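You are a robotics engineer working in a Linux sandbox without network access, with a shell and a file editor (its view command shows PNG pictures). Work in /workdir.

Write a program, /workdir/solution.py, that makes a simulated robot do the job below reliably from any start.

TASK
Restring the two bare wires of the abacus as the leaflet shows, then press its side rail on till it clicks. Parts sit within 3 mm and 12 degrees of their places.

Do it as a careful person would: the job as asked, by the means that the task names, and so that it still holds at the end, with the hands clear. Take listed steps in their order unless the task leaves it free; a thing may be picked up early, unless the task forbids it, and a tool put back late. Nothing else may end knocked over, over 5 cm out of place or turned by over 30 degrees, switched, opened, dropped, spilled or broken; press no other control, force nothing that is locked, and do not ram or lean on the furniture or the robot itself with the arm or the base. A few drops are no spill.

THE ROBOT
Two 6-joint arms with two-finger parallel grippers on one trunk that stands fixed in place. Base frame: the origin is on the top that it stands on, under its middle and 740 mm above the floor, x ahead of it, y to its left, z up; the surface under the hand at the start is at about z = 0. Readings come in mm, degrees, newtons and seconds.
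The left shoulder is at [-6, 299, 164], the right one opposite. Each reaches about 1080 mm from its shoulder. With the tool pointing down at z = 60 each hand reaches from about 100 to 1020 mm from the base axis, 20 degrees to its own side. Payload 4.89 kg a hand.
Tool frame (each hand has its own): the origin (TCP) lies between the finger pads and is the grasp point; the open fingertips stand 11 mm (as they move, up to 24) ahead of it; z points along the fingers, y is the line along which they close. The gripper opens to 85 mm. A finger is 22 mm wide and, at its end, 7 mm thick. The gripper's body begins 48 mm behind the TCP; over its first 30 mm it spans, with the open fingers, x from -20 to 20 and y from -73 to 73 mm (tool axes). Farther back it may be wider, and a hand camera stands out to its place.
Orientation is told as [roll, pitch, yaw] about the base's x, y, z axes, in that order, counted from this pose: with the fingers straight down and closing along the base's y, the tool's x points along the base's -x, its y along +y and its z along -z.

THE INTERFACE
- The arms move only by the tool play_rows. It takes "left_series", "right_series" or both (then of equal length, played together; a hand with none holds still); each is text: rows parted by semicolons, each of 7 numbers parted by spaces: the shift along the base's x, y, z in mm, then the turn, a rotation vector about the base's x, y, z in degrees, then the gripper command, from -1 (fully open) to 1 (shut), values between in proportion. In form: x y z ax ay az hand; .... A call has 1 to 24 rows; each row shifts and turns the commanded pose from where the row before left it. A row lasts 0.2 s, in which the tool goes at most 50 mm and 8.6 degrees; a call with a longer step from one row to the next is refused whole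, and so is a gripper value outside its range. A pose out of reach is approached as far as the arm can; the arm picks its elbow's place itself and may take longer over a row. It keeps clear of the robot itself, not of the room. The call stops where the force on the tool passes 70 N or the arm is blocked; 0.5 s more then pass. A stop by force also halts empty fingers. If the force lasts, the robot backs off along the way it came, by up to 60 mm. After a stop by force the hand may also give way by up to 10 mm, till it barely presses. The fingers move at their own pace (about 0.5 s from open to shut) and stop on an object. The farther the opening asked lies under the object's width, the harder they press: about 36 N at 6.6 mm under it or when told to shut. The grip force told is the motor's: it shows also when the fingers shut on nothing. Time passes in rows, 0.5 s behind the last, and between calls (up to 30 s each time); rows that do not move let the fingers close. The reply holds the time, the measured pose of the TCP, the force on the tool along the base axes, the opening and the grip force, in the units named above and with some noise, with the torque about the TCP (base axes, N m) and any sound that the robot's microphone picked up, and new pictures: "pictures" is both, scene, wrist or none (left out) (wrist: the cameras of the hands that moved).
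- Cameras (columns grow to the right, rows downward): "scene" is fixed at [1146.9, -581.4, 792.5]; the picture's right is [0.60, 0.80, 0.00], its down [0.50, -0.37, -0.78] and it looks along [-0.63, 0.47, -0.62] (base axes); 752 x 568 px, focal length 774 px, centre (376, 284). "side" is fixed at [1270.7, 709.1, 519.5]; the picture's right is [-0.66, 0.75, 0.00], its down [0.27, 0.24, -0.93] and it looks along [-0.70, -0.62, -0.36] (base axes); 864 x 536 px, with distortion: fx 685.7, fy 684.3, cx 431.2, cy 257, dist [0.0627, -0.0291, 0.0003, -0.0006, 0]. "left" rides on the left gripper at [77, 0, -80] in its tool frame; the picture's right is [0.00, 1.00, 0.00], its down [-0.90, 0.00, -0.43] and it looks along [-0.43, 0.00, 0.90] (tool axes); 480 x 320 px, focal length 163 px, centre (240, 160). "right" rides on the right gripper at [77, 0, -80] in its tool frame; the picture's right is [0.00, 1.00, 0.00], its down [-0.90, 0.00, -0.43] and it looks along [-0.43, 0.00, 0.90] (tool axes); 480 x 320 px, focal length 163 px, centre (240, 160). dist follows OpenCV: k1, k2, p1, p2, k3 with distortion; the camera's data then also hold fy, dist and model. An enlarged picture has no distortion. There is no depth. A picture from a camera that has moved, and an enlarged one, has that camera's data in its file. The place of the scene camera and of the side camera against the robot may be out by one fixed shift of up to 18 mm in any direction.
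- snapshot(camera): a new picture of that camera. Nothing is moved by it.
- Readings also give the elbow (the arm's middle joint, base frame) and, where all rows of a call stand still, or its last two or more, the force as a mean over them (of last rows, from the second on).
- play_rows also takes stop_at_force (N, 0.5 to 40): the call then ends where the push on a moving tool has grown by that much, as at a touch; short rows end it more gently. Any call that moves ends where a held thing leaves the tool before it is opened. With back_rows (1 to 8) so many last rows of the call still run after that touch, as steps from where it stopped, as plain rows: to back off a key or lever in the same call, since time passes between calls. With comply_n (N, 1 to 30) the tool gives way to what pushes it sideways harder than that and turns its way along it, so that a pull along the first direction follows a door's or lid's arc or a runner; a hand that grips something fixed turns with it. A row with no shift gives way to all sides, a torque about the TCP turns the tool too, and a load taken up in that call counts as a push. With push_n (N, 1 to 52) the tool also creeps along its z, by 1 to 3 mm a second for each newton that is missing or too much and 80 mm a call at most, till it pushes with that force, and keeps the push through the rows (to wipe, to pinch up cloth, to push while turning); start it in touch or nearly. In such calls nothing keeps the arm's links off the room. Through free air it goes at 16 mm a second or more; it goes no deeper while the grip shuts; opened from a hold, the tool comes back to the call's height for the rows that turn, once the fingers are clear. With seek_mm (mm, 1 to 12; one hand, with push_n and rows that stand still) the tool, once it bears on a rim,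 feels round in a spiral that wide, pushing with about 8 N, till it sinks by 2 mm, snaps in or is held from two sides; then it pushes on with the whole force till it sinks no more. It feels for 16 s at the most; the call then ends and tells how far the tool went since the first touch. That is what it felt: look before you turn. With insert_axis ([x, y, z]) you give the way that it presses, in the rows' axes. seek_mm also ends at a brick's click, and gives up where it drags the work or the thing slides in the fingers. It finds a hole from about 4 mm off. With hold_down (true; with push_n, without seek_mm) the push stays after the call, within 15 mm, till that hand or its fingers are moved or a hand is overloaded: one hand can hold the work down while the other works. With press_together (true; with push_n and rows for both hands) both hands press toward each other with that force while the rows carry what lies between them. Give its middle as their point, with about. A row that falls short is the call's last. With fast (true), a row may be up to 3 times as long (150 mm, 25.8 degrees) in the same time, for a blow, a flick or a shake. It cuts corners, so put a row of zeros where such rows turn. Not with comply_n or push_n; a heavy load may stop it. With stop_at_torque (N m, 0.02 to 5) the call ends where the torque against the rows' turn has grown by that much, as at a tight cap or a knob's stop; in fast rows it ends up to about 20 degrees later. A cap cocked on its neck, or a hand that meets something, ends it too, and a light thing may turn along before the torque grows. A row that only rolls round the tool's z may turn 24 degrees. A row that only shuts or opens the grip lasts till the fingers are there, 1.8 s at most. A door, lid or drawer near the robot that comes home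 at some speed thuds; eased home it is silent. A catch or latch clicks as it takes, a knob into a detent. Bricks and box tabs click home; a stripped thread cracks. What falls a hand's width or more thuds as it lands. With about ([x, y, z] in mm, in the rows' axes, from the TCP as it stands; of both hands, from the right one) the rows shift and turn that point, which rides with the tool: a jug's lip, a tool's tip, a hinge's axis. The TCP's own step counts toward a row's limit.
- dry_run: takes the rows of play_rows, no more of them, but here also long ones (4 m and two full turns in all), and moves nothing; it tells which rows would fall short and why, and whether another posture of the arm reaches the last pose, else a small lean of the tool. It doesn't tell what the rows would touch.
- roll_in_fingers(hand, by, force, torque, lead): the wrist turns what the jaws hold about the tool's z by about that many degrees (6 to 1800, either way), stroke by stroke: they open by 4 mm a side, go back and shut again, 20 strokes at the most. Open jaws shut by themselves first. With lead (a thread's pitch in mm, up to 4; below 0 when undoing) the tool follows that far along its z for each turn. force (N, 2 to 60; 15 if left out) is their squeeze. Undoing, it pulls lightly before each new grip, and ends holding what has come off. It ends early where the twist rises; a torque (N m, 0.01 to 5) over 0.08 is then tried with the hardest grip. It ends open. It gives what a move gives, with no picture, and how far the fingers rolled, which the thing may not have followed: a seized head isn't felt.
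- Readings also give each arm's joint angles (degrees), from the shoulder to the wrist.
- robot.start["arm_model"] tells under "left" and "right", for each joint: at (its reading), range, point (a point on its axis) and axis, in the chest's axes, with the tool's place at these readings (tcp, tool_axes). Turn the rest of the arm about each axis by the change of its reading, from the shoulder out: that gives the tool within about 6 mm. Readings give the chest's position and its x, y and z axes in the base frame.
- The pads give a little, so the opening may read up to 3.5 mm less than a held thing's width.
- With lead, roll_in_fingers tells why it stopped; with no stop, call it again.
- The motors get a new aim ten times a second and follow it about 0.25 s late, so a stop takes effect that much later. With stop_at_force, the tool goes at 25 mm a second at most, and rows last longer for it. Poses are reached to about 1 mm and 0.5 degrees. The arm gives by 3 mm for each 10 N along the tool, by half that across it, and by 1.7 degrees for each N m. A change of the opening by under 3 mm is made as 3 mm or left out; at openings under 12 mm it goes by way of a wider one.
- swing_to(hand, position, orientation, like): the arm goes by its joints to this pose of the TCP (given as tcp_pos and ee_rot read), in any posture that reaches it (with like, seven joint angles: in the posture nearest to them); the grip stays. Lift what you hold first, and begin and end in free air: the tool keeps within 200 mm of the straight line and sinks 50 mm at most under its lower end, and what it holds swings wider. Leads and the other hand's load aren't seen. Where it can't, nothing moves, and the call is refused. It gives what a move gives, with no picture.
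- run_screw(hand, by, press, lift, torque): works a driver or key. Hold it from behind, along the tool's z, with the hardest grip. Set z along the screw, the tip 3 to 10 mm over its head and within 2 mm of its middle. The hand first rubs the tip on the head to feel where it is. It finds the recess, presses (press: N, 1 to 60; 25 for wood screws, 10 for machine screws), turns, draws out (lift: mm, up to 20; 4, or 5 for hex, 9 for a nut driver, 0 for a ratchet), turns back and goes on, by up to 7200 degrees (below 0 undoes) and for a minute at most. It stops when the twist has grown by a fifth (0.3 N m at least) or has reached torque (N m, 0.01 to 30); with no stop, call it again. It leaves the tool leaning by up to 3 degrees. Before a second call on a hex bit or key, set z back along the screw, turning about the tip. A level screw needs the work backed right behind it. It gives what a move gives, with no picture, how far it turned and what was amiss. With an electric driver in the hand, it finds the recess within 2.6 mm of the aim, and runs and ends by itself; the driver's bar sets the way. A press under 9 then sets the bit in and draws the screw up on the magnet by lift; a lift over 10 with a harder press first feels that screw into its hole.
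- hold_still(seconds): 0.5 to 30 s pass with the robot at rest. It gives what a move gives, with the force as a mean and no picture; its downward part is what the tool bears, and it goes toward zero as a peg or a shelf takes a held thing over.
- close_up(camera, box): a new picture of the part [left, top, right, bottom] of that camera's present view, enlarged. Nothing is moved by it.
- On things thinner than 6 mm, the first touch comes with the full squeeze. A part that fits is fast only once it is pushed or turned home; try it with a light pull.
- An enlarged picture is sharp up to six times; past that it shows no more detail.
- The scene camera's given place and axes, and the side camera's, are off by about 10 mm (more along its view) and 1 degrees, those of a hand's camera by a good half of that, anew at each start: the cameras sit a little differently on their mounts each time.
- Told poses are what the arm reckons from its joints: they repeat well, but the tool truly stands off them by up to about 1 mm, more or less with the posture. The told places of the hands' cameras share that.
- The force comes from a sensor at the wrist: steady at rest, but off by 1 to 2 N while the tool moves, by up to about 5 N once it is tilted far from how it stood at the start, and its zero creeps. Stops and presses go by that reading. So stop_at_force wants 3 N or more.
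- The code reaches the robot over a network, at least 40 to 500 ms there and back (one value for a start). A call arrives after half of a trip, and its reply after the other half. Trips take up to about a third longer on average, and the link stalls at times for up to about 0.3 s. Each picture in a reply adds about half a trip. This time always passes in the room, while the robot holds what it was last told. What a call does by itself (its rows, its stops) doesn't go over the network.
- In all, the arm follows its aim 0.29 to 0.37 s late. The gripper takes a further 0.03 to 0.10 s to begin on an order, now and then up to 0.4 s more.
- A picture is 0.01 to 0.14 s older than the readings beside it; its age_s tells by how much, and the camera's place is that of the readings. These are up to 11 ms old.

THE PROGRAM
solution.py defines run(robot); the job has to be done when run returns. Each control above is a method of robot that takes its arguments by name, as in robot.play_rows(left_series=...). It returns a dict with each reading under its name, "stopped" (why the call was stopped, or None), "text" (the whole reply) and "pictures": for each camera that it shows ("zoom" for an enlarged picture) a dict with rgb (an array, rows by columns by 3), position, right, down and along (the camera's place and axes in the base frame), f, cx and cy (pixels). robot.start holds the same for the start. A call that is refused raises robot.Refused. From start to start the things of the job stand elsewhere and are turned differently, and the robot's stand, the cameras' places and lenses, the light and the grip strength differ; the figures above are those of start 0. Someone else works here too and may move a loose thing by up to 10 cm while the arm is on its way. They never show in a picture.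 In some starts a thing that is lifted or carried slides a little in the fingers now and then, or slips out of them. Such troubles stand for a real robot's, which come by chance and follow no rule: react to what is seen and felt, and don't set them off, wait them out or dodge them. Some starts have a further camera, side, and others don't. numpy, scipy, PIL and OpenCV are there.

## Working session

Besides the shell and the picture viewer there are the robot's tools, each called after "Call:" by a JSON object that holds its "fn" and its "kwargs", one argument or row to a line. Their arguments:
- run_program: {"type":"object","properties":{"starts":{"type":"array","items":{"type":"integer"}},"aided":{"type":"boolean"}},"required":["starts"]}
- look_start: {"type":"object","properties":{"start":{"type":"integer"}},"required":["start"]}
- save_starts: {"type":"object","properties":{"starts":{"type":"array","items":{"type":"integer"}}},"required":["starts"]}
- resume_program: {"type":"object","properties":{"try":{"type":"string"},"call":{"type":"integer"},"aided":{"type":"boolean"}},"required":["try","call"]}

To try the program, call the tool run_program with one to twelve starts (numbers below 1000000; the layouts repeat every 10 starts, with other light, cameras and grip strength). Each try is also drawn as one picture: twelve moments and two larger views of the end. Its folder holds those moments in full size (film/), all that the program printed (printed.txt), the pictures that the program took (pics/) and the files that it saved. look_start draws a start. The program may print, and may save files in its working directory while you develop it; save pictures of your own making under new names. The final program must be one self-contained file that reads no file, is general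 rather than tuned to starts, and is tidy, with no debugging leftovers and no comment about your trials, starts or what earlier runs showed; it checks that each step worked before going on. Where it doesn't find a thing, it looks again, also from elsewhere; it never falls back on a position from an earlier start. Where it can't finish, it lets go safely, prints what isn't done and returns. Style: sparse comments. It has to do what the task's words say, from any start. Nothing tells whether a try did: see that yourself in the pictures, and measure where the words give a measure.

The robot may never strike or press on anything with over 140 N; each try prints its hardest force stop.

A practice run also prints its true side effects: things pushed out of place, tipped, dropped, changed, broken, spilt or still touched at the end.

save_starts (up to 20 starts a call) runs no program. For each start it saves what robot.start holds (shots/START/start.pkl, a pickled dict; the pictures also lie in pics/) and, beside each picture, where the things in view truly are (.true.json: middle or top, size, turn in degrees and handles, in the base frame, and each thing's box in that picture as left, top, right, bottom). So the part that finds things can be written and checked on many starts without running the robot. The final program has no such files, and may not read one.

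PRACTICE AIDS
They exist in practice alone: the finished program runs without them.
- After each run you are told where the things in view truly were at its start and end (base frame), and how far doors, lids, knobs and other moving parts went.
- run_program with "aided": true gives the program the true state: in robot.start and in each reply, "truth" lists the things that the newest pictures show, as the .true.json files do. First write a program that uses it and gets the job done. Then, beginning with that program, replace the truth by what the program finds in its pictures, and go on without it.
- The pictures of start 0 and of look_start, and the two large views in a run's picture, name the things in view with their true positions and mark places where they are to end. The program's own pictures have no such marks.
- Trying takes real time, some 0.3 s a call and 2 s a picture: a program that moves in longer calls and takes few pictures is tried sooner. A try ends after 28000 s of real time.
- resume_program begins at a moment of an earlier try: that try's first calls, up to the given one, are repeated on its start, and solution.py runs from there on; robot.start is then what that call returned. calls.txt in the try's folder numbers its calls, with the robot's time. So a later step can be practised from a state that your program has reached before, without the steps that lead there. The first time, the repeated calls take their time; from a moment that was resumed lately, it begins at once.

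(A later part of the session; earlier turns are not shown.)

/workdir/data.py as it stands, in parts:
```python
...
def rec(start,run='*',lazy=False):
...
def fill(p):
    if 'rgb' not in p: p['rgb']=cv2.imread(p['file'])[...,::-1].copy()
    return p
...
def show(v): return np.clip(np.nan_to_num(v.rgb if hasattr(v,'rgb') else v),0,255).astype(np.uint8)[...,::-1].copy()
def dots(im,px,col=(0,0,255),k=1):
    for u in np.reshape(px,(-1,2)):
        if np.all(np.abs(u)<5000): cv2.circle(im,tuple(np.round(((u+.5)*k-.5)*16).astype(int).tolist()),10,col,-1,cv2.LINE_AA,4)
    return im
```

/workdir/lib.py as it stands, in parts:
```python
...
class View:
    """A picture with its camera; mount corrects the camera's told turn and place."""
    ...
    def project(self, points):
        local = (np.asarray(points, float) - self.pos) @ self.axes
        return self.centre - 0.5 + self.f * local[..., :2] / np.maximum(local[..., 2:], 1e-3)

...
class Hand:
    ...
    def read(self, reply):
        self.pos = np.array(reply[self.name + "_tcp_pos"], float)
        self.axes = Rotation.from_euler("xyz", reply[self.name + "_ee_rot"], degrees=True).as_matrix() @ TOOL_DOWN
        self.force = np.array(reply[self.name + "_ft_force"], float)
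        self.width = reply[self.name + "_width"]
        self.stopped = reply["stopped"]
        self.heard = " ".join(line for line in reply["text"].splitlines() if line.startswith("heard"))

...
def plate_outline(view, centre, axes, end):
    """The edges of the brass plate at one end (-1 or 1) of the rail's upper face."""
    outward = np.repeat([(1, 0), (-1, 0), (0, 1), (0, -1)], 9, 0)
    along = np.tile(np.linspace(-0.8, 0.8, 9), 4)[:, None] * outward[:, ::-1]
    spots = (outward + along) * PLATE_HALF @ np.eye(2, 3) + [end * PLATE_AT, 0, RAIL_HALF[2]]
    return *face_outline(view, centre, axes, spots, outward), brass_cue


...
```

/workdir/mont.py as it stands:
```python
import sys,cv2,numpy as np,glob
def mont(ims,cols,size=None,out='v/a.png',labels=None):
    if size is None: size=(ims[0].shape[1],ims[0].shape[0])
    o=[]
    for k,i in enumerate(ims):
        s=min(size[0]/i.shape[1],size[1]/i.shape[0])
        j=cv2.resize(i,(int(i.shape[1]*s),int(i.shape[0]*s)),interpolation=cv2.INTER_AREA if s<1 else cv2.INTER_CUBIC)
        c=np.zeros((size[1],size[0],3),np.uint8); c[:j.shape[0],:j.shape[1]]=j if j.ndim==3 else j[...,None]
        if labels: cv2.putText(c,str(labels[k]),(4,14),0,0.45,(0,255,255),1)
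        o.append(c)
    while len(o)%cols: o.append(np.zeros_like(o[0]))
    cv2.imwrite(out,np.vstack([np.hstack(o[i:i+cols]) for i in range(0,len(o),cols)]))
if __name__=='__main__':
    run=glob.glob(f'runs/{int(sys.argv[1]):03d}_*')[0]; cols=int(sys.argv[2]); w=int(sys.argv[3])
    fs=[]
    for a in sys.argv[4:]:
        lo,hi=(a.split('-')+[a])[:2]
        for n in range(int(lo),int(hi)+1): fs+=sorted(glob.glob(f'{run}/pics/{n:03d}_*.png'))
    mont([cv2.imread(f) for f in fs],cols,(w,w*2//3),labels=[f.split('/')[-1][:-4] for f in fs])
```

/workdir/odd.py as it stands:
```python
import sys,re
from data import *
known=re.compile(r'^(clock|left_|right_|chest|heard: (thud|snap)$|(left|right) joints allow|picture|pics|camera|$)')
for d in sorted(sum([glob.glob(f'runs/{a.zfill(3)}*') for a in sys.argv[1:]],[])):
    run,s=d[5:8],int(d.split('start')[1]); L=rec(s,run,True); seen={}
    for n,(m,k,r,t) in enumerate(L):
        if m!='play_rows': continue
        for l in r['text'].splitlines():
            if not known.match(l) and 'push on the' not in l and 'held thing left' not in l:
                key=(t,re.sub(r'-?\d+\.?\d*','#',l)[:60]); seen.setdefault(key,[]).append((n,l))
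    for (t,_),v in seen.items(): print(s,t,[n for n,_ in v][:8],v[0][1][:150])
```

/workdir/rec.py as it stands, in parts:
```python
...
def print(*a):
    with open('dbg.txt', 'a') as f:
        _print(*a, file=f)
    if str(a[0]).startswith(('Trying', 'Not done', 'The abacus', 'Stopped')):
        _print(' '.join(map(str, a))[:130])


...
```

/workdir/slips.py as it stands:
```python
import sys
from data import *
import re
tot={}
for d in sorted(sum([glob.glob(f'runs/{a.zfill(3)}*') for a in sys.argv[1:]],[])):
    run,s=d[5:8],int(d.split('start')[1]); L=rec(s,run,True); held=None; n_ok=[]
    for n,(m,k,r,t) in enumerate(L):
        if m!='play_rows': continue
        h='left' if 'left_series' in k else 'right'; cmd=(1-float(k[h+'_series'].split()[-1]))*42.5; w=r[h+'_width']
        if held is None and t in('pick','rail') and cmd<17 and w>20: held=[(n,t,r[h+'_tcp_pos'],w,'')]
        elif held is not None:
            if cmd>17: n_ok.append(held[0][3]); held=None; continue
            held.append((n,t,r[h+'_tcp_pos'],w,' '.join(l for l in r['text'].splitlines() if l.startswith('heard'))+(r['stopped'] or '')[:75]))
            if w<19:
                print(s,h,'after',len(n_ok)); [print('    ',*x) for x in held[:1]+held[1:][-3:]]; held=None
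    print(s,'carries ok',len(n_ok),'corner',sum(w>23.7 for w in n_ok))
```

Call:
{"fn": "run_program", "kwargs": {
  "starts": [90,91,92,93,94,95,96,97,98,99]
}}

```text
start 90: the program ran to its end; ended at 639 s after 375 calls; force stops 0; side effects: none; picture: runs/022_start90/film.png
truly, at the start (base frame, mm): light abacus bead middle [493.0, -136.0, 16.0], turned 90.0 degrees; light abacus bead middle [559.0, -138.0, 16.0], turned 90.0 degrees; light abacus bead middle [466.0, 360.0, 16.0], turned 53.0 degrees; light abacus bead middle [657.0, -265.0, 16.0], turned 150.0 degrees; dark abacus bead middle [494.0, -251.0, 16.0], turned 90.0 degrees; dark abacus bead middle [553.0, 284.0, 16.0], turned 90.0 degrees; light abacus bead middle [557.0, -194.0, 16.0], turned 90.0 degrees; light abacus bead middle [599.0, 11.0, 6.0], turned -5.0 degrees; light abacus bead middle [532.0, 240.0, 6.0], turned 113.0 degrees; light abacus bead middle [494.0, -194.0, 16.0], turned 90.0 degrees; light abacus bead middle [601.0, -228.0, 16.0], turned -33.0 degrees; dark abacus bead middle [589.0, 343.0, 16.0], turned 90.0 degrees; dark abacus bead middle [556.0, -253.0, 16.0], turned 90.0 degrees; light abacus bead middle [442.0, 312.0, 16.0], turned -67.0 degrees; abacus side rail middle [525.0, 419.0, 26.0], turned -180.0 degrees; open abacus frame middle [505.0, 80.0, 100.0], turned 90.0 degrees
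truly, at the end (base frame, mm): light abacus bead middle [505.0, 80.0, 48.0], turned 94.0 degrees; light abacus bead middle [505.0, 80.0, 72.0], turned 90.0 degrees; light abacus bead middle [505.0, 80.0, 143.0], turned 59.0 degrees; light abacus bead middle [505.0, 80.0, 119.0], turned 165.0 degrees; dark abacus bead middle [505.0, 80.0, 95.0], turned 84.0 degrees; dark abacus bead middle [505.0, 111.0, 60.0], turned 89.0 degrees; light abacus bead middle [505.0, 79.0, 107.0], turned 91.0 degrees; light abacus bead middle [504.0, 111.0, 36.0], turned -74.0 degrees; light abacus bead middle [506.0, 111.0, 72.0], turned -159.0 degrees; light abacus bead middle [505.0, 80.0, 36.0], turned 87.0 degrees; light abacus bead middle [505.0, 80.0, 60.0], turned -35.0 degrees; dark abacus bead middle [505.0, 111.0, 48.0], turned 115.0 degrees; dark abacus bead middle [505.0, 80.0, 84.0], turned 84.0 degrees; light abacus bead middle [505.0, 80.0, 131.0], turned -68.0 degrees; abacus side rail middle [505.0, 80.0, 182.0], turned -90.0 degrees; noodle machine crank middle [276.0, -644.0, 187.0], turned to 0.0 degrees (shut 0.0, open 360.0)
truly, parts that move: noodle machine crank turns from 0 (shut) to 360 (open) degrees: 0 at the start, 0 to 0 on the way, 0 at the end
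The abacus is strung and its rail is on.

start 91: the program ran to its end; ended at 797 s after 461 calls; force stops 0; side effects: none; picture: runs/022_start91/film.png
truly, at the start (base frame, mm): light abacus bead middle [493.0, -136.0, 16.0], turned 90.0 degrees; light abacus bead middle [559.0, -138.0, 16.0], turned 90.0 degrees; light abacus bead middle [467.0, 336.0, 16.0], turned -73.0 degrees; light abacus bead middle [656.0, -369.0, 6.0], turned 69.0 degrees; dark abacus bead middle [494.0, -252.0, 16.0], turned 90.0 degrees; dark abacus bead middle [496.0, 242.0, 6.0], turned 170.0 degrees; light abacus bead middle [557.0, -194.0, 16.0], turned 90.0 degrees; light abacus bead middle [429.0, -182.0, 16.0], turned 16.0 degrees; light abacus bead middle [486.0, 285.0, 16.0], turned 90.0 degrees; light abacus bead middle [494.0, -194.0, 16.0], turned 90.0 degrees; light abacus bead middle [624.0, -195.0, 16.0], turned 90.0 degrees; dark abacus bead middle [624.0, 404.0, 16.0], turned -97.0 degrees; dark abacus bead middle [556.0, -253.0, 16.0], turned 90.0 degrees; light abacus bead middle [669.0, 209.0, 6.0], turned 3.0 degrees; abacus side rail middle [506.0, 493.0, 17.0], turned 126.0 degrees; open abacus frame middle [505.0, 80.0, 100.0], turned 90.0 degrees
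truly, at the end (base frame, mm): light abacus bead middle [506.0, 80.0, 36.0], turned 127.0 degrees; light abacus bead middle [505.0, 80.0, 60.0], turned 90.0 degrees; light abacus bead middle [505.0, 80.0, 131.0], turned -67.0 degrees; light abacus bead middle [506.0, 111.0, 72.0], turned 56.0 degrees; dark abacus bead middle [506.0, 79.0, 84.0], turned 90.0 degrees; dark abacus bead middle [506.0, 111.0, 60.0], turned -63.0 degrees; light abacus bead middle [506.0, 79.0, 119.0], turned 90.0 degrees; light abacus bead middle [505.0, 80.0, 72.0], turned 35.0 degrees; light abacus bead middle [505.0, 79.0, 143.0], turned 109.0 degrees; light abacus bead middle [505.0, 80.0, 48.0], turned 98.0 degrees; light abacus bead middle [505.0, 80.0, 107.0], turned 90.0 degrees; dark abacus bead middle [505.0, 110.0, 48.0], turned -86.0 degrees; dark abacus bead middle [506.0, 79.0, 95.0], turned 90.0 degrees; light abacus bead middle [505.0, 110.0, 36.0], turned 5.0 degrees; abacus side rail middle [505.0, 80.0, 182.0], turned 90.0 degrees; noodle machine crank middle [276.0, -644.0, 187.0], turned to 0.0 degrees (shut 0.0, open 360.0)
truly, parts that move: noodle machine crank turns from 0 (shut) to 360 (open) degrees: 0 at the start, 0 to 0 on the way, 0 at the end
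Trying again: a bead is not where it was
Trying again: a bead is not where it was
The abacus is strung and its rail is on.

start 92: the program ran to its end; ended at 635 s after 444 calls; force stops 0; side effects: none; picture: runs/022_start92/film.png
truly, at the start (base frame, mm): light abacus bead middle [493.0, -336.0, 16.0], turned 90.0 degrees; light abacus bead middle [559.0, -338.0, 16.0], turned 90.0 degrees; light abacus bead middle [488.0, 152.0, 16.0], turned -107.0 degrees; light abacus bead middle [701.0, -325.0, 6.0], turned 109.0 degrees; dark abacus bead middle [494.0, -451.0, 16.0], turned 90.0 degrees; dark abacus bead middle [598.0, 41.0, 6.0], turned -8.0 degrees; light abacus bead middle [557.0, -394.0, 16.0], turned 90.0 degrees; light abacus bead middle [626.0, -335.0, 16.0], turned 90.0 degrees; light abacus bead middle [486.0, 85.0, 16.0], turned 90.0 degrees; light abacus bead middle [582.0, -441.0, 16.0], turned -79.0 degrees; light abacus bead middle [624.0, -442.0, 16.0], turned -8.0 degrees; dark abacus bead middle [590.0, 143.0, 16.0], turned 90.0 degrees; dark abacus bead middle [536.0, -437.0, 16.0], turned -119.0 degrees; light abacus bead middle [412.0, 304.0, 6.0], turned -119.0 degrees; abacus side rail middle [525.0, 219.0, 26.0], turned -180.0 degrees; open abacus frame middle [505.0, -120.0, 100.0], turned 90.0 degrees
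truly, at the end (base frame, mm): light abacus bead middle [505.0, -119.0, 36.0], turned 90.0 degrees; light abacus bead middle [505.0, -119.0, 60.0], turned 90.0 degrees; light abacus bead middle [505.0, -120.0, 131.0], turned -112.0 degrees; light abacus bead middle [506.0, -120.0, 119.0], turned 113.0 degrees; dark abacus bead middle [505.0, -119.0, 84.0], turned 90.0 degrees; dark abacus bead middle [504.0, -89.0, 60.0], turned -111.0 degrees; light abacus bead middle [505.0, -119.0, 72.0], turned 90.0 degrees; light abacus bead middle [505.0, -89.0, 36.0], turned -39.0 degrees; light abacus bead middle [505.0, -120.0, 143.0], turned 110.0 degrees; light abacus bead middle [505.0, -119.0, 48.0], turned -65.0 degrees; light abacus bead middle [505.0, -120.0, 107.0], turned -16.0 degrees; dark abacus bead middle [505.0, -90.0, 48.0], turned 91.0 degrees; dark abacus bead middle [505.0, -120.0, 95.0], turned -77.0 degrees; light abacus bead middle [505.0, -89.0, 72.0], turned -111.0 degrees; abacus side rail middle [505.0, -120.0, 182.0], turned 90.0 degrees
Trying again: a part slipped out of the fingers
The abacus is strung and its rail is on.

start 93: the program ran to its end; ended at 1072 s after 528 calls; force stops 0; side effects: none; picture: runs/022_start93/film.png
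truly, at the start (base frame, mm): light abacus bead middle [493.0, -336.0, 16.0], turned 90.0 degrees; light abacus bead middle [559.0, -338.0, 16.0], turned 90.0 degrees; light abacus bead middle [485.0, 172.0, 16.0], turned -99.0 degrees; light abacus bead middle [440.0, -541.0, 6.0], turned 65.0 degrees; dark abacus bead middle [494.0, -452.0, 16.0], turned 90.0 degrees; dark abacus bead middle [599.0, 56.0, 16.0], turned -89.0 degrees; light abacus bead middle [557.0, -394.0, 16.0], turned 90.0 degrees; light abacus bead middle [619.0, -199.0, 6.0], turned -51.0 degrees; light abacus bead middle [486.0, 85.0, 16.0], turned 90.0 degrees; light abacus bead middle [494.0, -394.0, 16.0], turned 90.0 degrees; light abacus bead middle [624.0, -395.0, 16.0], turned 90.0 degrees; dark abacus bead middle [610.0, 102.0, 16.0], turned 132.0 degrees; dark abacus bead middle [556.0, -453.0, 16.0], turned 90.0 degrees; light abacus bead middle [677.0, 154.0, 11.0], turned -84.0 degrees; abacus side rail middle [544.0, 303.0, 12.0], turned 163.0 degrees; open abacus frame middle [505.0, -120.0, 100.0], turned 90.0 degrees
truly, at the end (base frame, mm): light abacus bead middle [504.0, -119.0, 36.0], turned 90.0 degrees; light abacus bead middle [504.0, -119.0, 48.0], turned 88.0 degrees; light abacus bead middle [505.0, -89.0, 36.0], turned -110.0 degrees; light abacus bead middle [504.0, -119.0, 72.0], turned 73.0 degrees; dark abacus bead middle [505.0, -88.0, 60.0], turned 91.0 degrees; dark abacus bead middle [504.0, -120.0, 95.0], turned -87.0 degrees; light abacus bead middle [505.0, -119.0, 60.0], turned 86.0 degrees; light abacus bead middle [505.0, -119.0, 131.0], turned -22.0 degrees; light abacus bead middle [505.0, -119.0, 143.0], turned 113.0 degrees; light abacus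 bead middle [505.0, -120.0, 119.0], turned 68.0 degrees; light abacus bead middle [505.0, -120.0, 107.0], turned 90.0 degrees; dark abacus bead middle [505.0, -89.0, 48.0], turned 134.0 degrees; dark abacus bead middle [505.0, -120.0, 84.0], turned 88.0 degrees; light abacus bead middle [505.0, -88.0, 72.0], turned -139.0 degrees; abacus side rail middle [505.0, -120.0, 182.0], turned 90.0 degrees
Trying again: a bead is not where it was
Trying again: a bead is not where it was
Trying again: the rail sits askew in the fingers
The abacus is strung and its rail is on.

start 94: the program ran to its end; ended at 886 s after 528 calls; force stops 0; side effects: none; picture: runs/022_start94/film.png
truly, at the start (base frame, mm): light abacus bead middle [493.0, -336.0, 16.0], turned 90.0 degrees; light abacus bead middle [559.0, -338.0, 16.0], turned 90.0 degrees; light abacus bead middle [504.0, 122.0, 16.0], turned 155.0 degrees; light abacus bead middle [417.0, -522.0, 6.0], turned -131.0 degrees; dark abacus bead middle [472.0, -452.0, 16.0], turned 61.0 degrees; dark abacus bead middle [592.0, 60.0, 6.0], turned 107.0 degrees; light abacus bead middle [557.0, -394.0, 16.0], turned 90.0 degrees; light abacus bead middle [425.0, -186.0, 6.0], turned 152.0 degrees; light abacus bead middle [547.0, 69.0, 11.0], turned -56.0 degrees; light abacus bead middle [494.0, -394.0, 16.0], turned 90.0 degrees; light abacus bead middle [624.0, -395.0, 16.0], turned 90.0 degrees; dark abacus bead middle [596.0, 159.0, 16.0], turned 86.0 degrees; dark abacus bead middle [556.0, -453.0, 16.0], turned 90.0 degrees; light abacus bead middle [680.0, -47.0, 6.0], turned 149.0 degrees; abacus side rail middle [630.0, 291.0, 16.0], turned 138.0 degrees; open abacus frame middle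 [505.0, -120.0, 100.0], turned 90.0 degrees
truly, at the end (base frame, mm): light abacus bead middle [505.0, -120.0, 36.0], turned 99.0 degrees; light abacus bead middle [505.0, -120.0, 72.0], turned 91.0 degrees; light abacus bead middle [505.0, -119.0, 131.0], turned 159.0 degrees; light abacus bead middle [506.0, -120.0, 107.0], turned -109.0 degrees; dark abacus bead middle [505.0, -119.0, 84.0], turned 76.0 degrees; dark abacus bead middle [505.0, -88.0, 60.0], turned 9.0 degrees; light abacus bead middle [505.0, -119.0, 60.0], turned 125.0 degrees; light abacus bead middle [506.0, -89.0, 36.0], turned 169.0 degrees; light abacus bead middle [506.0, -89.0, 72.0], turned 21.0 degrees; light abacus bead middle [505.0, -120.0, 48.0], turned 89.0 degrees; light abacus bead middle [505.0, -119.0, 119.0], turned 91.0 degrees; dark abacus bead middle [505.0, -89.0, 48.0], turned 81.0 degrees; dark abacus bead middle [505.0, -119.0, 95.0], turned 90.0 degrees; light abacus bead middle [506.0, -119.0, 143.0], turned 163.0 degrees; abacus side rail middle [505.0, -119.0, 182.0], turned 90.0 degrees
Trying again: the rail is not where it was
Trying again: the rail is not where it was
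Trying again: the step does not show as done
The abacus is strung and its rail is on.

start 95: the program ran to its end; ended at 755 s after 397 calls; force stops 0; side effects: none; picture: runs/022_start95/film.png
truly, at the start (base frame, mm): light abacus bead middle [493.0, -136.0, 16.0], turned 90.0 degrees; light abacus bead middle [559.0, -138.0, 16.0], turned 90.0 degrees; light abacus bead middle [499.0, 352.0, 16.0], turned 139.0 degrees; light abacus bead middle [531.0, -370.0, 6.0], turned -85.0 degrees; dark abacus bead middle [472.0, -236.0, 16.0], turned -15.0 degrees; dark abacus bead middle [535.0, 259.0, 16.0], turned 73.0 degrees; light abacus bead middle [557.0, -194.0, 16.0], turned 90.0 degrees; light abacus bead middle [670.0, -2.0, 6.0], turned 150.0 degrees; light abacus bead middle [494.0, 285.0, 16.0], turned 92.0 degrees; light abacus bead middle [494.0, -194.0, 16.0], turned 90.0 degrees; light abacus bead middle [624.0, -195.0, 16.0], turned 90.0 degrees; dark abacus bead middle [596.0, 346.0, 16.0], turned 92.0 degrees; dark abacus bead middle [556.0, -253.0, 16.0], turned 90.0 degrees; light abacus bead middle [648.0, 529.0, 6.0], turned 12.0 degrees; abacus side rail middle [427.0, 379.0, 18.0], turned 84.0 degrees; noodle machine crank middle [276.0, -644.0, 187.0], turned to 0.0 degrees (shut 0.0, open 360.0)
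truly, at the end (base frame, mm): light abacus bead middle [504.0, 80.0, 48.0], turned 92.0 degrees; light abacus bead middle [504.0, 80.0, 60.0], turned 71.0 degrees; light abacus bead middle [505.0, 80.0, 107.0], turned 140.0 degrees; light abacus bead middle [504.0, 80.0, 143.0], turned -66.0 degrees; dark abacus bead middle [504.0, 81.0, 95.0], turned -39.0 degrees; dark abacus bead middle [505.0, 111.0, 60.0], turned 65.0 degrees; light abacus bead middle [504.0, 111.0, 36.0], turned 89.0 degrees; light abacus bead middle [504.0, 80.0, 119.0], turned 174.0 degrees; light abacus bead middle [504.0, 80.0, 72.0], turned 133.0 degrees; light abacus bead middle [504.0, 80.0, 36.0], turned 87.0 degrees; light abacus bead middle [505.0, 80.0, 131.0], turned 89.0 degrees; dark abacus bead middle [504.0, 80.0, 84.0], turned 89.0 degrees; dark abacus bead middle [505.0, 111.0, 48.0], turned 89.0 degrees; light abacus bead middle [504.0, 111.0, 72.0], turned 31.0 degrees; abacus side rail middle [505.0, 80.0, 182.0], turned 90.0 degrees; noodle machine crank middle [276.0, -644.0, 187.0], turned to 0.0 degrees (shut 0.0, open 360.0)
truly, parts that move: noodle machine crank turns from 0 (shut) to 360 (open) degrees: 0 at the start, 0 to 0 on the way, 0 at the end
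The abacus is strung and its rail is on.

start 96: the program ran to its end; ended at 627 s after 383 calls; force stops 0; side effects: none; picture: runs/022_start96/film.png
truly, at the start (base frame, mm): light abacus bead middle [493.0, -336.0, 16.0], turned 90.0 degrees; light abacus bead middle [559.0, -338.0, 16.0], turned 90.0 degrees; light abacus bead middle [485.0, 123.0, 16.0], turned -12.0 degrees; light abacus bead middle [703.0, -341.0, 6.0], turned -30.0 degrees; dark abacus bead middle [494.0, -451.0, 16.0], turned 90.0 degrees; dark abacus bead middle [581.0, 59.0, 6.0], turned 24.0 degrees; light abacus bead middle [557.0, -394.0, 16.0], turned 90.0 degrees; light abacus bead middle [432.0, -411.0, 16.0], turned 8.0 degrees; light abacus bead middle [493.0, 77.0, 16.0], turned 31.0 degrees; light abacus bead middle [494.0, -394.0, 16.0], turned 90.0 degrees; light abacus bead middle [624.0, -395.0, 16.0], turned 90.0 degrees; dark abacus bead middle [592.0, 161.0, 16.0], turned 91.0 degrees; dark abacus bead middle [567.0, -438.0, 16.0], turned 126.0 degrees; light abacus bead middle [430.0, 226.0, 16.0], turned 5.0 degrees; abacus side rail middle [576.0, 319.0, 15.0], turned 89.0 degrees; open abacus frame middle [505.0, -120.0, 100.0], turned 90.0 degrees
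truly, at the end (base frame, mm): light abacus bead middle [505.0, -121.0, 48.0], turned 90.0 degrees; light abacus bead middle [505.0, -121.0, 72.0], turned 91.0 degrees; light abacus bead middle [505.0, -120.0, 143.0], turned -18.0 degrees; light abacus bead middle [504.0, -120.0, 131.0], turned -22.0 degrees; dark abacus bead middle [505.0, -121.0, 84.0], turned 91.0 degrees; dark abacus bead middle [505.0, -89.0, 60.0], turned -70.0 degrees; light abacus bead middle [505.0, -121.0, 107.0], turned 89.0 degrees; light abacus bead middle [505.0, -121.0, 60.0], turned 9.0 degrees; light abacus bead middle [505.0, -89.0, 36.0], turned 67.0 degrees; light abacus bead middle [505.0, -121.0, 36.0], turned 90.0 degrees; light abacus bead middle [505.0, -120.0, 119.0], turned 91.0 degrees; dark abacus bead middle [505.0, -90.0, 48.0], turned 128.0 degrees; dark abacus bead middle [505.0, -121.0, 95.0], turned 121.0 degrees; light abacus bead middle [505.0, -89.0, 72.0], turned 11.0 degrees; abacus side rail middle [505.0, -120.0, 182.0], turned 90.0 degrees
The abacus is strung and its rail is on.

start 97: the program ran to its end; ended at 517 s after 369 calls; force stops 0; side effects: none; picture: runs/022_start97/film.png
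truly, at the start (base frame, mm): light abacus bead middle [493.0, -336.0, 16.0], turned 90.0 degrees; light abacus bead middle [559.0, -338.0, 16.0], turned 90.0 degrees; light abacus bead middle [510.0, 126.0, 16.0], turned 10.0 degrees; light abacus bead middle [412.0, -420.0, 16.0], turned 81.0 degrees; dark abacus bead middle [494.0, -451.0, 16.0], turned 90.0 degrees; dark abacus bead middle [530.0, 62.0, 16.0], turned 55.0 degrees; light abacus bead middle [557.0, -394.0, 16.0], turned 90.0 degrees; light abacus bead middle [433.0, -365.0, 16.0], turned 7.0 degrees; light abacus bead middle [601.0, 38.0, 6.0], turned 140.0 degrees; light abacus bead middle [494.0, -394.0, 16.0], turned 90.0 degrees; light abacus bead middle [624.0, -395.0, 16.0], turned 90.0 degrees; dark abacus bead middle [610.0, 151.0, 16.0], turned -28.0 degrees; dark abacus bead middle [556.0, -453.0, 16.0], turned 90.0 degrees; light abacus bead middle [685.0, -96.0, 6.0], turned 180.0 degrees; abacus side rail middle [523.0, 234.0, 23.0], turned -163.0 degrees; open abacus frame middle [505.0, -120.0, 100.0], turned 90.0 degrees
truly, at the end (base frame, mm): light abacus bead middle [505.0, -120.0, 72.0], turned 89.0 degrees; light abacus bead middle [505.0, -119.0, 119.0], turned 90.0 degrees; light abacus bead middle [505.0, -89.0, 36.0], turned 24.0 degrees; light abacus bead middle [506.0, -120.0, 60.0], turned 68.0 degrees; dark abacus bead middle [505.0, -119.0, 84.0], turned 88.0 degrees; dark abacus bead middle [505.0, -88.0, 48.0], turned 24.0 degrees; light abacus bead middle [505.0, -119.0, 107.0], turned 96.0 degrees; light abacus bead middle [505.0, -120.0, 36.0], turned 16.0 degrees; light abacus bead middle [506.0, -88.0, 72.0], turned 58.0 degrees; light abacus bead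 middle [505.0, -120.0, 48.0], turned 90.0 degrees; light abacus bead middle [505.0, -120.0, 131.0], turned 90.0 degrees; dark abacus bead middle [505.0, -120.0, 95.0], turned -19.0 degrees; dark abacus bead middle [506.0, -89.0, 60.0], turned 88.0 degrees; light abacus bead middle [505.0, -119.0, 143.0], turned 180.0 degrees; abacus side rail middle [505.0, -119.0, 182.0], turned -90.0 degrees
The abacus is strung and its rail is on.

start 98: the program ran to its end; ended at 591 s after 399 calls; force stops 0; side effects: none; picture: runs/022_start98/film.png
truly, at the start (base frame, mm): light abacus bead middle [493.0, -86.0, 16.0], turned 90.0 degrees; light abacus bead middle [559.0, -88.0, 16.0], turned 90.0 degrees; light abacus bead middle [514.0, 411.0, 16.0], turned -100.0 degrees; light abacus bead middle [391.0, -281.0, 6.0], turned -22.0 degrees; dark abacus bead middle [474.0, -187.0, 16.0], turned 34.0 degrees; dark abacus bead middle [590.0, 329.0, 16.0], turned -81.0 degrees; light abacus bead middle [557.0, -144.0, 16.0], turned 90.0 degrees; light abacus bead middle [664.0, 2.0, 6.0], turned 123.0 degrees; light abacus bead middle [486.0, 335.0, 16.0], turned 90.0 degrees; light abacus bead middle [494.0, -144.0, 16.0], turned 90.0 degrees; light abacus bead middle [624.0, -145.0, 16.0], turned 90.0 degrees; dark abacus bead middle [590.0, 393.0, 16.0], turned 90.0 degrees; dark abacus bead middle [556.0, -203.0, 16.0], turned 90.0 degrees; light abacus bead middle [674.0, 425.0, 10.0], turned 110.0 degrees; abacus side rail middle [583.0, 547.0, 8.0], turned -177.0 degrees; open abacus frame middle [505.0, 130.0, 100.0], turned 90.0 degrees
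truly, at the end (base frame, mm): light abacus bead middle [506.0, 131.0, 60.0], turned 91.0 degrees; light abacus bead middle [505.0, 130.0, 107.0], turned 90.0 degrees; light abacus bead middle [505.0, 130.0, 36.0], turned -115.0 degrees; light abacus bead middle [505.0, 131.0, 143.0], turned -23.0 degrees; dark abacus bead middle [505.0, 130.0, 95.0], turned 20.0 degrees; dark abacus bead middle [505.0, 130.0, 84.0], turned -68.0 degrees; light abacus bead middle [505.0, 130.0, 131.0], turned 92.0 degrees; light abacus bead middle [504.0, 130.0, 119.0], turned 111.0 degrees; light abacus bead middle [505.0, 130.0, 48.0], turned 64.0 degrees; light abacus bead middle [505.0, 131.0, 72.0], turned 101.0 degrees; light abacus bead middle [505.0, 161.0, 36.0], turned 90.0 degrees; dark abacus bead middle [505.0, 161.0, 48.0], turned 90.0 degrees; dark abacus bead middle [506.0, 161.0, 60.0], turned 90.0 degrees; light abacus bead middle [505.0, 162.0, 72.0], turned -161.0 degrees; abacus side rail middle [505.0, 130.0, 182.0], turned -90.0 degrees; noodle machine crank middle [276.0, -594.0, 187.0], turned to 0.0 degrees (shut 0.0, open 360.0)
truly, parts that move: noodle machine crank turns from 0 (shut) to 360 (open) degrees: 0 at the start, 0 to 0 on the way, 0 at the end
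The abacus is strung and its rail is on.

start 99: the program ran to its end; ended at 767 s after 442 calls; force stops 0; side effects: none; picture: runs/022_start99/film.png
truly, at the start (base frame, mm): light abacus bead middle [493.0, -336.0, 16.0], turned 90.0 degrees; light abacus bead middle [559.0, -338.0, 16.0], turned 90.0 degrees; light abacus bead middle [473.0, 149.0, 16.0], turned 171.0 degrees; light abacus bead middle [664.0, -471.0, 16.0], turned -111.0 degrees; dark abacus bead middle [494.0, -451.0, 16.0], turned 90.0 degrees; dark abacus bead middle [600.0, 29.0, 6.0], turned -7.0 degrees; light abacus bead middle [557.0, -394.0, 16.0], turned 90.0 degrees; light abacus bead middle [634.0, -240.0, 6.0], turned 23.0 degrees; light abacus bead middle [557.0, 89.0, 16.0], turned 150.0 degrees; light abacus bead middle [494.0, -394.0, 16.0], turned 90.0 degrees; light abacus bead middle [624.0, -395.0, 16.0], turned 90.0 degrees; dark abacus bead middle [623.0, 155.0, 16.0], turned 78.0 degrees; dark abacus bead middle [556.0, -453.0, 16.0], turned 90.0 degrees; light abacus bead middle [702.0, 29.0, 6.0], turned 104.0 degrees; abacus side rail middle [509.0, 318.0, 17.0], turned -109.0 degrees; open abacus frame middle [505.0, -120.0, 100.0], turned 90.0 degrees
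truly, at the end (base frame, mm): light abacus bead middle [505.0, -120.0, 36.0], turned 84.0 degrees; light abacus bead middle [506.0, -119.0, 60.0], turned 91.0 degrees; light abacus bead middle [506.0, -120.0, 143.0], turned 176.0 degrees; light abacus bead middle [505.0, -120.0, 131.0], turned -112.0 degrees; dark abacus bead middle [506.0, -89.0, 60.0], turned 90.0 degrees; dark abacus bead middle [505.0, -119.0, 95.0], turned 7.0 degrees; light abacus bead middle [505.0, -119.0, 72.0], turned 94.0 degrees; light abacus bead middle [506.0, -120.0, 119.0], turned 25.0 degrees; light abacus bead middle [505.0, -89.0, 36.0], turned 168.0 degrees; light abacus bead middle [505.0, -120.0, 48.0], turned 91.0 degrees; light abacus bead middle [505.0, -120.0, 107.0], turned 90.0 degrees; dark abacus bead middle [505.0, -89.0, 48.0], turned 65.0 degrees; dark abacus bead middle [505.0, -119.0, 84.0], turned 94.0 degrees; light abacus bead middle [505.0, -89.0, 72.0], turned 123.0 degrees; abacus side rail middle [505.0, -120.0, 182.0], turned -90.0 degrees
Trying again: a bead is not where it was
Trying again: a bead is not where it was
The abacus is strung and its rail is on.
```

```bash
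cd /workdir; python3 stats.py 22 | cut -c1-190
```

```text
022_start90 sight [0.47 0.5  0.54] held 0.8 dx 1.12 count [0.88 0.92 0.92] wires 0.89 0.89 set 0.6 insF 1.5 fail 0 gripF 1.5
     rail [525.1 418.8 26.6] [-0.2 0.2 -0.2] 0.85
     close 1.0
     held [ 0.91 0.29 -0.46] [ 0. -0.12 0. ] 1.0 21.9
     lowered 2.0 [-0.5 0. 1.8] True
     rail [505. 79.4 184.5] [-0.3 -0.1 89.8] 0.74
     rail on [2.3 2.8]
     touch [-0.4 -0.6 0.3] [-0.1 0. 1.4] 
     push 22 [ 0.6 -0.6 -0.8] [-2.8 2.1 23.2] heard: snap
     rail [504.9 78.9 183. ] [ 0.3 -0. 89.8] 0.88
     rail on [1.2 1.4]
022_start91 sight [0.   0.43 0.54] held 0.76 dx 3.02 count [0.04 0.08 0.69] wires 0.93 0.89 set 0.85 insF 1.9 fail 0 gripF 2.5
   !str 0 9: Trying again: a bead is not where it was
   !str 1 2: Trying again: a bead is not where it was
     rail [506.7 492.9 17.9] [ 7.3 -3.3 -54.1] 0.99
     close 1.0
     held [-0.6 -1.2 -0.76] [-0. -0.09 0. ] 1.0 22.1
     lowered 1.9 [-0.9 -0.2 0.5] True
     rail [506.1 80.2 184.4] [-0.3 0. 90.2] 0.82
     rail on [2.6 2.5]
     touch [ 0.1 -0.8 0.7] [-0.1 0.5 0.9] 
     push 22 [ 0.8 -0.8 -0.5] [-2.6 2.6 22.9] heard: snap
     rail [505.6 79.8 183.1] [ 0.2 -0.2 90.1] 0.85
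     rail on [0.8 1.5]
022_start92 sight [0.64 0.64 0.71] held 0.8 dx 2.53 count [0.   0.85 0.85] wires 0.84 0.88 set 0.94 insF 1.1 fail 2 gripF 1.4
   !str 0 7: Trying again: a part slipped out of the fingers
     rail [523.6 220.7 27.3] [ 0. -0.2 0.2] 0.86
     close 0.9310344827586207
     held [0.07 0.19 4.96] [ 0. -7.66 0. ] 1.0 22.0
     lowered 3.6 [-0.9 0.3 1.7] True
     rail [ 504.6 -118.7 184.4] [ 0.1 -0.1 90.2] 0.92
     rail on [2.2 2.5]
     touch [-0.1 0.4 0.7] [-1.2 -0.8 0.6] 
     push 12 [ 0.4 0.3 -0.7] [-2.5 -1.3 11.9] heard: snap
     rail [ 504.5 -118.4 183.4] [ 0. -0.1 90.1] 1.0
     rail on [1.4 1.6]
022_start93 sight [0.   0.36 0.53] held 0.83 dx 1.1 count [0.   0.   0.85] wires 0.98 0.89 set 0.93 insF 1.6 fail 0 gripF 2.3
   !str 0 1: Trying again: a bead is not where it was
   !str 0 5: Trying again: a bead is not where it was
   !str 1 3:   lay [-0.68  0.01  0.74] [600.6  15.7  11.9]
     rail [544.1 303. 13.4] [-27.4 0.2 -16.4] 0.78
     close 0.75
   !lay: Trying again: the rail sits askew in the fingers
   !lay:   lay [ 0. -0.  1.] [ 408.5 -112.3   13.9]
     rail [ 499.7 -111.2 182.4] [-1.3 6.3 88.2] 0.25
     rail on [18.1 14.5]
     rail [ 407.5 -111.7 8.5] [ 0.7 0.4 -90.1] 0.93
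     close 1.0
     held [ 0.59 0.45 -1.17] [-0. -0.28 0. ] 1.0 22.1
     lowered 1.5 [-0.7 -0.9 1.8] True
     rail [ 505.1 -118.4 183.9] [-1.3 -0.2 90. ] 0.76
     rail on [1.8 2.7]
     touch [ 0.5 -0.4 1. ] [ 0. -0.2 3.1] 
     push 22 [ 0.5 -0.6 -0.3] [-2.4 -4.1 21.6] heard: snap
     rail [ 503.7 -119.2 183.1] [ 0.3 0. 90. ] 0.81
     rail on [1.4 1.1]
022_start94 sight [0.31 0.56 0.81] held 0.92 dx 1.4 count [0.85 0.88 0.88] wires 0.98 0.83 set 0.77 insF 1.6 fail 0 gripF 1.7
   !str 1 3:   lay [ 0.4  -0.01  0.92] [ 408.3 -127.8   10.1]
     rail [630.9 295.5 18.9] [ -2.3 -3. -42.2] 0.69
     close 0.07407407407407407
   !lay: Trying again: the rail is not where it was
     rail [ 505.5 -127.3 187.6] [-97.6 -4.8 89.2] 0.27
     rail on [ 8.5 17.5]
     rail [631.1 295.6 18.4] [ -2.2 -2.9 -42.1] 0.76
     close 0.08333333333333333
   !lay: Trying again: the rail is not where it was
     rail [ 500.6 -111.6 182.4] [-3. 7.1 88. ] 0.37
     rail on [19.2 15.7]
     rail [632.5 294.4 18.1] [ -2.7 -2.9 -42.1] 0.79
     close 0.4444444444444444
     held [-0.3 -0.74 -3.44] [-0. 7.99 -0. ] 0.53 22.1
     lowered 2.6 [ 0.9 -0.2 2.3] True
     rail [ 508.3 -116.9 185.9] [-1.6 -0.4 90.4] 0.74
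     rail on [5.8 5.7]
   !lay: Trying again: the step does not show as done
     rail [ 504.7 -119.3 184.3] [-0. 0.1 90. ] 0.94
     rail on [2.5 2.2]
     touch [-0. 0.4 0.7] [ 0.6 -0.5 1.7] 
     push 12 [-0. -0. -0.5] [-0.3 -3.3 12. ] heard: snap
     rail [ 504.8 -119.1 183.2] [-0.7 -0.1 90. ] 0.81
     rail on [1.1 1.6]
022_start95 sight [0.67 0.72 0.79] held 0.62 dx 3.66 count [0.65 0.73 0.77] wires 0.93 0.89 set 0.79 insF 1.7 fail 2 gripF 1.6
     rail [428.1 378.2 19.1] [-0.7 0.3 84.5] 0.86
     close 1.0
     held [-0.57 -0.59 0.15] [-0. 0.03 -0. ] 1.0 22.0
     lowered 2.6 [-1.1 0.8 1.4] True
     rail [505.3 78.5 184.5] [-1.6 0.2 89.9] 0.79
     rail on [3. 2.]
     touch [-0.6 0. 1.2] [-0.7 0.7 1.3] 
     push 22 [ 0.3 0.1 -0.2] [-2.3 0.8 21.1] heard: snap
     rail [505.7 78.3 183.4] [-1.5 0.2 89.9] 0.8
     rail on [1.9 1.1]
022_start96 sight [0.64 0.71 0.76] held 0.89 dx 1.2 count [0.85 0.85 0.88] wires 0.93 0.74 set 0.86 insF 1.4 fail 0 gripF 1.4
     rail [576.5 318.1 16.6] [ -0.1 -3.6 -91.2] 0.88
     close 0.6666666666666666
     held [-0.5 0.65 0.61] [-0. 0.13 0. ] 1.0 22.0
     lowered 3.0 [-0.2 -0.8 3.1] True
     rail [ 503.9 -121.4 184.4] [-0.1 0.3 90.2] 0.92
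     rail on [3. 1.9]
     touch [ 0.4 -0.3 0.9] [-0.4 -0.3 1.6] 
     push 12 [ 0.6 -0.5 -0.2] [-1.3 1. 11.6] heard: snap
     rail [ 504.2 -121.8 183.4] [-0.2 0.3 90.2] 0.84
     rail on [2.1 1.1]
022_start97 sight [0.65 0.86 0.88] held 0.74 dx 1.34 count [0.65 0.69 0.77] wires 0.93 0.85 set 0.92 insF 1.2 fail 0 gripF 1.6
     rail [523.8 234. 24. ] [ 1.2 2.5 17.4] 0.78
     close 1.0
     held [ 0.09 -0.55 -0.67] [-0. -0.2 0. ] 1.0 22.1
     lowered 2.3 [0.4 0.3 1.8] True
     rail [ 505.6 -120. 184.5] [-0.2 0.2 90. ] 0.74
     rail on [2.9 2.3]
     touch [0.6 0.2 0.7] [0.7 0.1 1. ] 
     push 12 [ 0.5 -0.2 -0.5] [ 0.5 -2.4 9.9] heard: snap
     rail [ 505.8 -120.3 183.3] [-1.1 0.1 90. ] 0.73
     rail on [1.8 1.8]
022_start98 sight [0.82 0.83 0.89] held 0.83 dx 0.89 count [0.88 1.   1.  ] wires 0.9 0.89 set 1.15 insF 1.5 fail 0 gripF 1.7
   !str 1 3:   lay [0.   0.18 0.98] [649.  256.3   7.9]
     rail [583.2 547.3 9.2] [-0.9 0.4 2.9] 0.99
     close 1.0
     held [-0.86 0.64 0.46] [-0. 0.09 -0. ] 1.0 22.0
     lowered 1.5 [ 0.5 1.5 -1.1] heard: snap True
     rail [504.3 131.6 183.2] [-0.5 -0.2 90.1] 0.93
     rail on [1. 1.7]
     touch [-0.4 -0.2 -0.5] [0.7 0.4 1.7] 
     rail [504.5 130.6 182.9] [ 0.2 0.4 90.1] 0.89
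     rail on [2.2 1.2]
022_start99 sight [0.01 0.4  0.47] held 0.8 dx 1.1 count [0.   0.04 0.85] wires 0.92 0.83 set 0.89 insF 1.7 fail 0 gripF 1.3
   !str 0 4: Trying again: a bead is not where it was
   !str 1 1: Trying again: a bead is not where it was
     rail [510.2 319. 18.3] [11.9 3.3 71.1] 0.87
     close 1.0
     held [ 0.73 -0.93 -0.47] [ 0. -0.14 0. ] 1.0 21.9
     lowered 2.1 [0.7 0.6 1.4] True
     rail [ 505.9 -118.6 184.2] [-0.2 -0.1 90.1] 0.84
     rail on [2. 2.6]
     touch [ 0.1 -0.6 0.4] [0.6 0.6 1.6] 
     push 22 [ 0.2 -0.2 -0.7] [-0.3 4.8 20.8] heard: snap
     rail [ 505.7 -118.7 183.2] [-0. -0. 90.2] 0.78
     rail on [1.2 1.3]
```

```bash
cd /workdir && python3 odd.py 22 | cut -c1-200; python3 slips.py 22 | cut -c1-170
```

```text
90 seat [355] stopped in row 21 (left hand): the force on the tool changed by as much as was asked; the commanded pose now lies on the row's line, as far along as t
90 press [366] stopped in row 14 (left hand): the force on the tool changed by as much as was asked; the commanded pose now lies on the row's line, as far along as t
91 seat [441] stopped in row 19 (left hand): the force on the tool changed by as much as was asked; the commanded pose now lies on the row's line, as far along as t
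91 press [452] stopped in row 15 (left hand): the force on the tool changed by as much as was asked; the commanded pose now lies on the row's line, as far along as t
92 thread [255, 261] stopped in row 11 (right hand): the force on the tool changed by as much as was asked; the commanded pose now lies on the row's line, as far along as 
92 seat [425] stopped in row 20 (right hand): the force on the tool changed by as much as was asked; the commanded pose now lies on the row's line, as far along as 
92 press [436] stopped in row 15 (right hand): the force on the tool changed by as much as was asked; the commanded pose now lies on the row's line, as far along as 
93 lay [408] stopped in row 10 (right hand): the force on the tool changed by as much as was asked; the commanded pose now lies on the row's line, as far along as 
93 lay [445] stopped in row 11 (left hand): the force on the tool changed by as much as was asked; the commanded pose now lies on the row's line, as far along as t
93 seat [508] stopped in row 21 (right hand): the force on the tool changed by as much as was asked; the commanded pose now lies on the row's line, as far along as 
93 press [519] stopped in row 14 (right hand): the force on the tool changed by as much as was asked; the commanded pose now lies on the row's line, as far along as 
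94 pick [171] stopped in row 16 (right hand): the force on the tool changed by as much as was asked; the commanded pose now lies on the row's line, as far along as 
94 lay [324] stopped in row 13 (right hand): the force on the tool changed by as much as was asked; the commanded pose now lies on the row's line, as far along as 
94 seat [472] stopped in row 20 (left hand): the force on the tool changed by as much as was asked; the commanded pose now lies on the row's line, as far along as t
94 press [520] stopped in row 14 (right hand): the force on the tool changed by as much as was asked; the commanded pose now lies on the row's line, as far along as 
95 thread [97, 108] stopped in row 11 (right hand): the force on the tool changed by as much as was asked; the commanded pose now lies on the row's line, as far along as 
95 pick [343] the left upper arm leant on something, up to 14 N
95 seat [377] stopped in row 20 (left hand): the force on the tool changed by as much as was asked; the commanded pose now lies on the row's line, as far along as t
95 press [388] stopped in row 14 (left hand): the force on the tool changed by as much as was asked; the commanded pose now lies on the row's line, as far along as t
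96 seat [364] stopped in row 21 (left hand): the force on the tool changed by as much as was asked; the commanded pose now lies on the row's line, as far along as t
96 press [375] stopped in row 15 (left hand): the force on the tool changed by as much as was asked; the commanded pose now lies on the row's line, as far along as t
97 seat [350] stopped in row 20 (right hand): the force on the tool changed by as much as was asked; the commanded pose now lies on the row's line, as far along as 
97 press [361] stopped in row 14 (right hand): the force on the tool changed by as much as was asked; the commanded pose now lies on the row's line, as far along as 
98 pick [324, 327] the left upper arm leant on something, up to 4 N
98 lay [332] stopped in row 13 (left hand): the force on the tool changed by as much as was asked; the commanded pose now lies on the row's line, as far along as t
98 seat [381] stopped in row 21 (left hand): the force on the tool changed by as much as was asked; the commanded pose now lies on the row's line, as far along as t
98 press [392] stopped in row 16 (left hand): the force on the tool changed by as much as was asked; the commanded pose now lies on the row's line, as far along as t
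99 pick [351] the left upper arm leant on something, up to 7 N
99 seat [422] stopped in row 21 (left hand): the force on the tool changed by as much as was asked; the commanded pose now lies on the row's line, as far along as t
99 press [433] stopped in row 15 (left hand): the force on the tool changed by as much as was asked; the commanded pose now lies on the row's line, as far along as t
90 carries ok 15 corner 10
91 carries ok 15 corner 11
92 right after 7
     194 pick [626.6, -333.8, 35.7] 24.4 
     195 pick [625.8, -334.0, 229.8] 24.4 
     196 thread [578.3, -130.9, 229.5] 15.2 heard: thudstopped in row 9 (right hand): the held thing left the tool; the commanded 
92 carries ok 15 corner 9
93 carries ok 17 corner 10
94 carries ok 16 corner 8
95 carries ok 15 corner 9
96 carries ok 15 corner 10
97 carries ok 15 corner 13
98 carries ok 16 corner 10
99 carries ok 15 corner 10
```

```bash
cd /workdir && cat > t_rv.py <<'EOF'
from data import *
from lib import *
import sys
def rail_sets(run,s):
    """[(tag, [views], printed centre, printed euler, share, close view)]"""
    L=rec(s,run,True); M={}; out=[]; cur=[]
    T=[l for l in open(f'runs/{run}_start{s}/dbg.txt').read().splitlines() if l.startswith('  rail [')]
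    for n,e in enumerate(L):
        if e[0]=='note': M[e[1]['hand']]=e[1]['mount']
        if e[0]=='close_up' and e[3] in('rail','railcheck'):
            if not cur and L[n+1][0]!='close_up':
                out[-1].append(View(fill(e[2]['pictures']['zoom']),M[e[1]['camera']])); continue
            cur.append(View(fill(e[2]['pictures']['zoom']),M.get(e[1]['camera'])))
            if len(cur)==4:
                l=T[len(out)]; a=[np.array(x.split(']')[0].split(),float) for x in l.split('[')[1:]]
                out.append([e[3],list(zip(cur,(-1,1,-1,1))),a[0],Rotation.from_euler('xyz',a[1],degrees=True).as_matrix(),float(l.split()[-1])]); cur=[]
    return out
def draw(v,c,ax):
    im=show(v)
    for end in(-1,1): dots(im,v.project(plate_outline(v,c,ax,end)[1]))
    return im
if __name__=='__main__':
    R=rail_sets(sys.argv[1],int(sys.argv[2])); rows=[]
    for k in map(int,sys.argv[3:]):
        r=R[k]; print(r[0],r[2],r[4]); V=[v for v,_ in r[1]]+r[5:6]
        ims=[draw(v,r[2],r[3])[:,60:420] for v in V]; rows.append(np.hstack((ims+[0*ims[0]])[:5]))
    cv2.imwrite('v/a.png',np.vstack(rows))
EOF
python3 t_rv.py 022 94 0 4 5; grep -A40 'STEP lay' runs/022_start94/dbg.txt | grep -E 'gauge|plan|survey' | cut -c1-150
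```

```text
rail [630.9 295.5  18.9] 0.69
rail [632.5 294.4  18.1] 0.79
railcheck [ 508.3 -116.9  185.9] 0.74
gauge left [ 0.09  0.07 -0.02  4.57  0.29  3.91] [ 5.0491e+02 -1.1842e+02 -1.0000e-02  8.9910e+01] [0.27 0.57 0.6  0.92 0.76]
  plan left -42 [-4. -1.  0.] [-25.   -0.   19.5]
survey [ 5.05025972e+02 -1.19575176e+02  1.56297737e-02  8.99636617e+01] 1.0 [622. 304.   0. -42.] 0.89 [('d', 478, 28, 11)]
  plan left -42 [-4. -1.  0.] [-25.    0.   19.5]
survey [ 5.05025972e+02 -1.19575176e+02  1.56297737e-02  8.99636617e+01] 1.0 [620. 306.   0. -42.] 0.89 [('d', 480, 28, 12)]
  plan left -42 [-4. -0.  0.] [-25.    0.   19.5]
survey [ 5.05025972e+02 -1.19575176e+02  1.56297737e-02  8.99636617e+01] 1.0 [ 5.78e+02 -7.16e+02  0.00e+00 -6.00e-01] 0.21 [('d', 484, 26, 14)]
```

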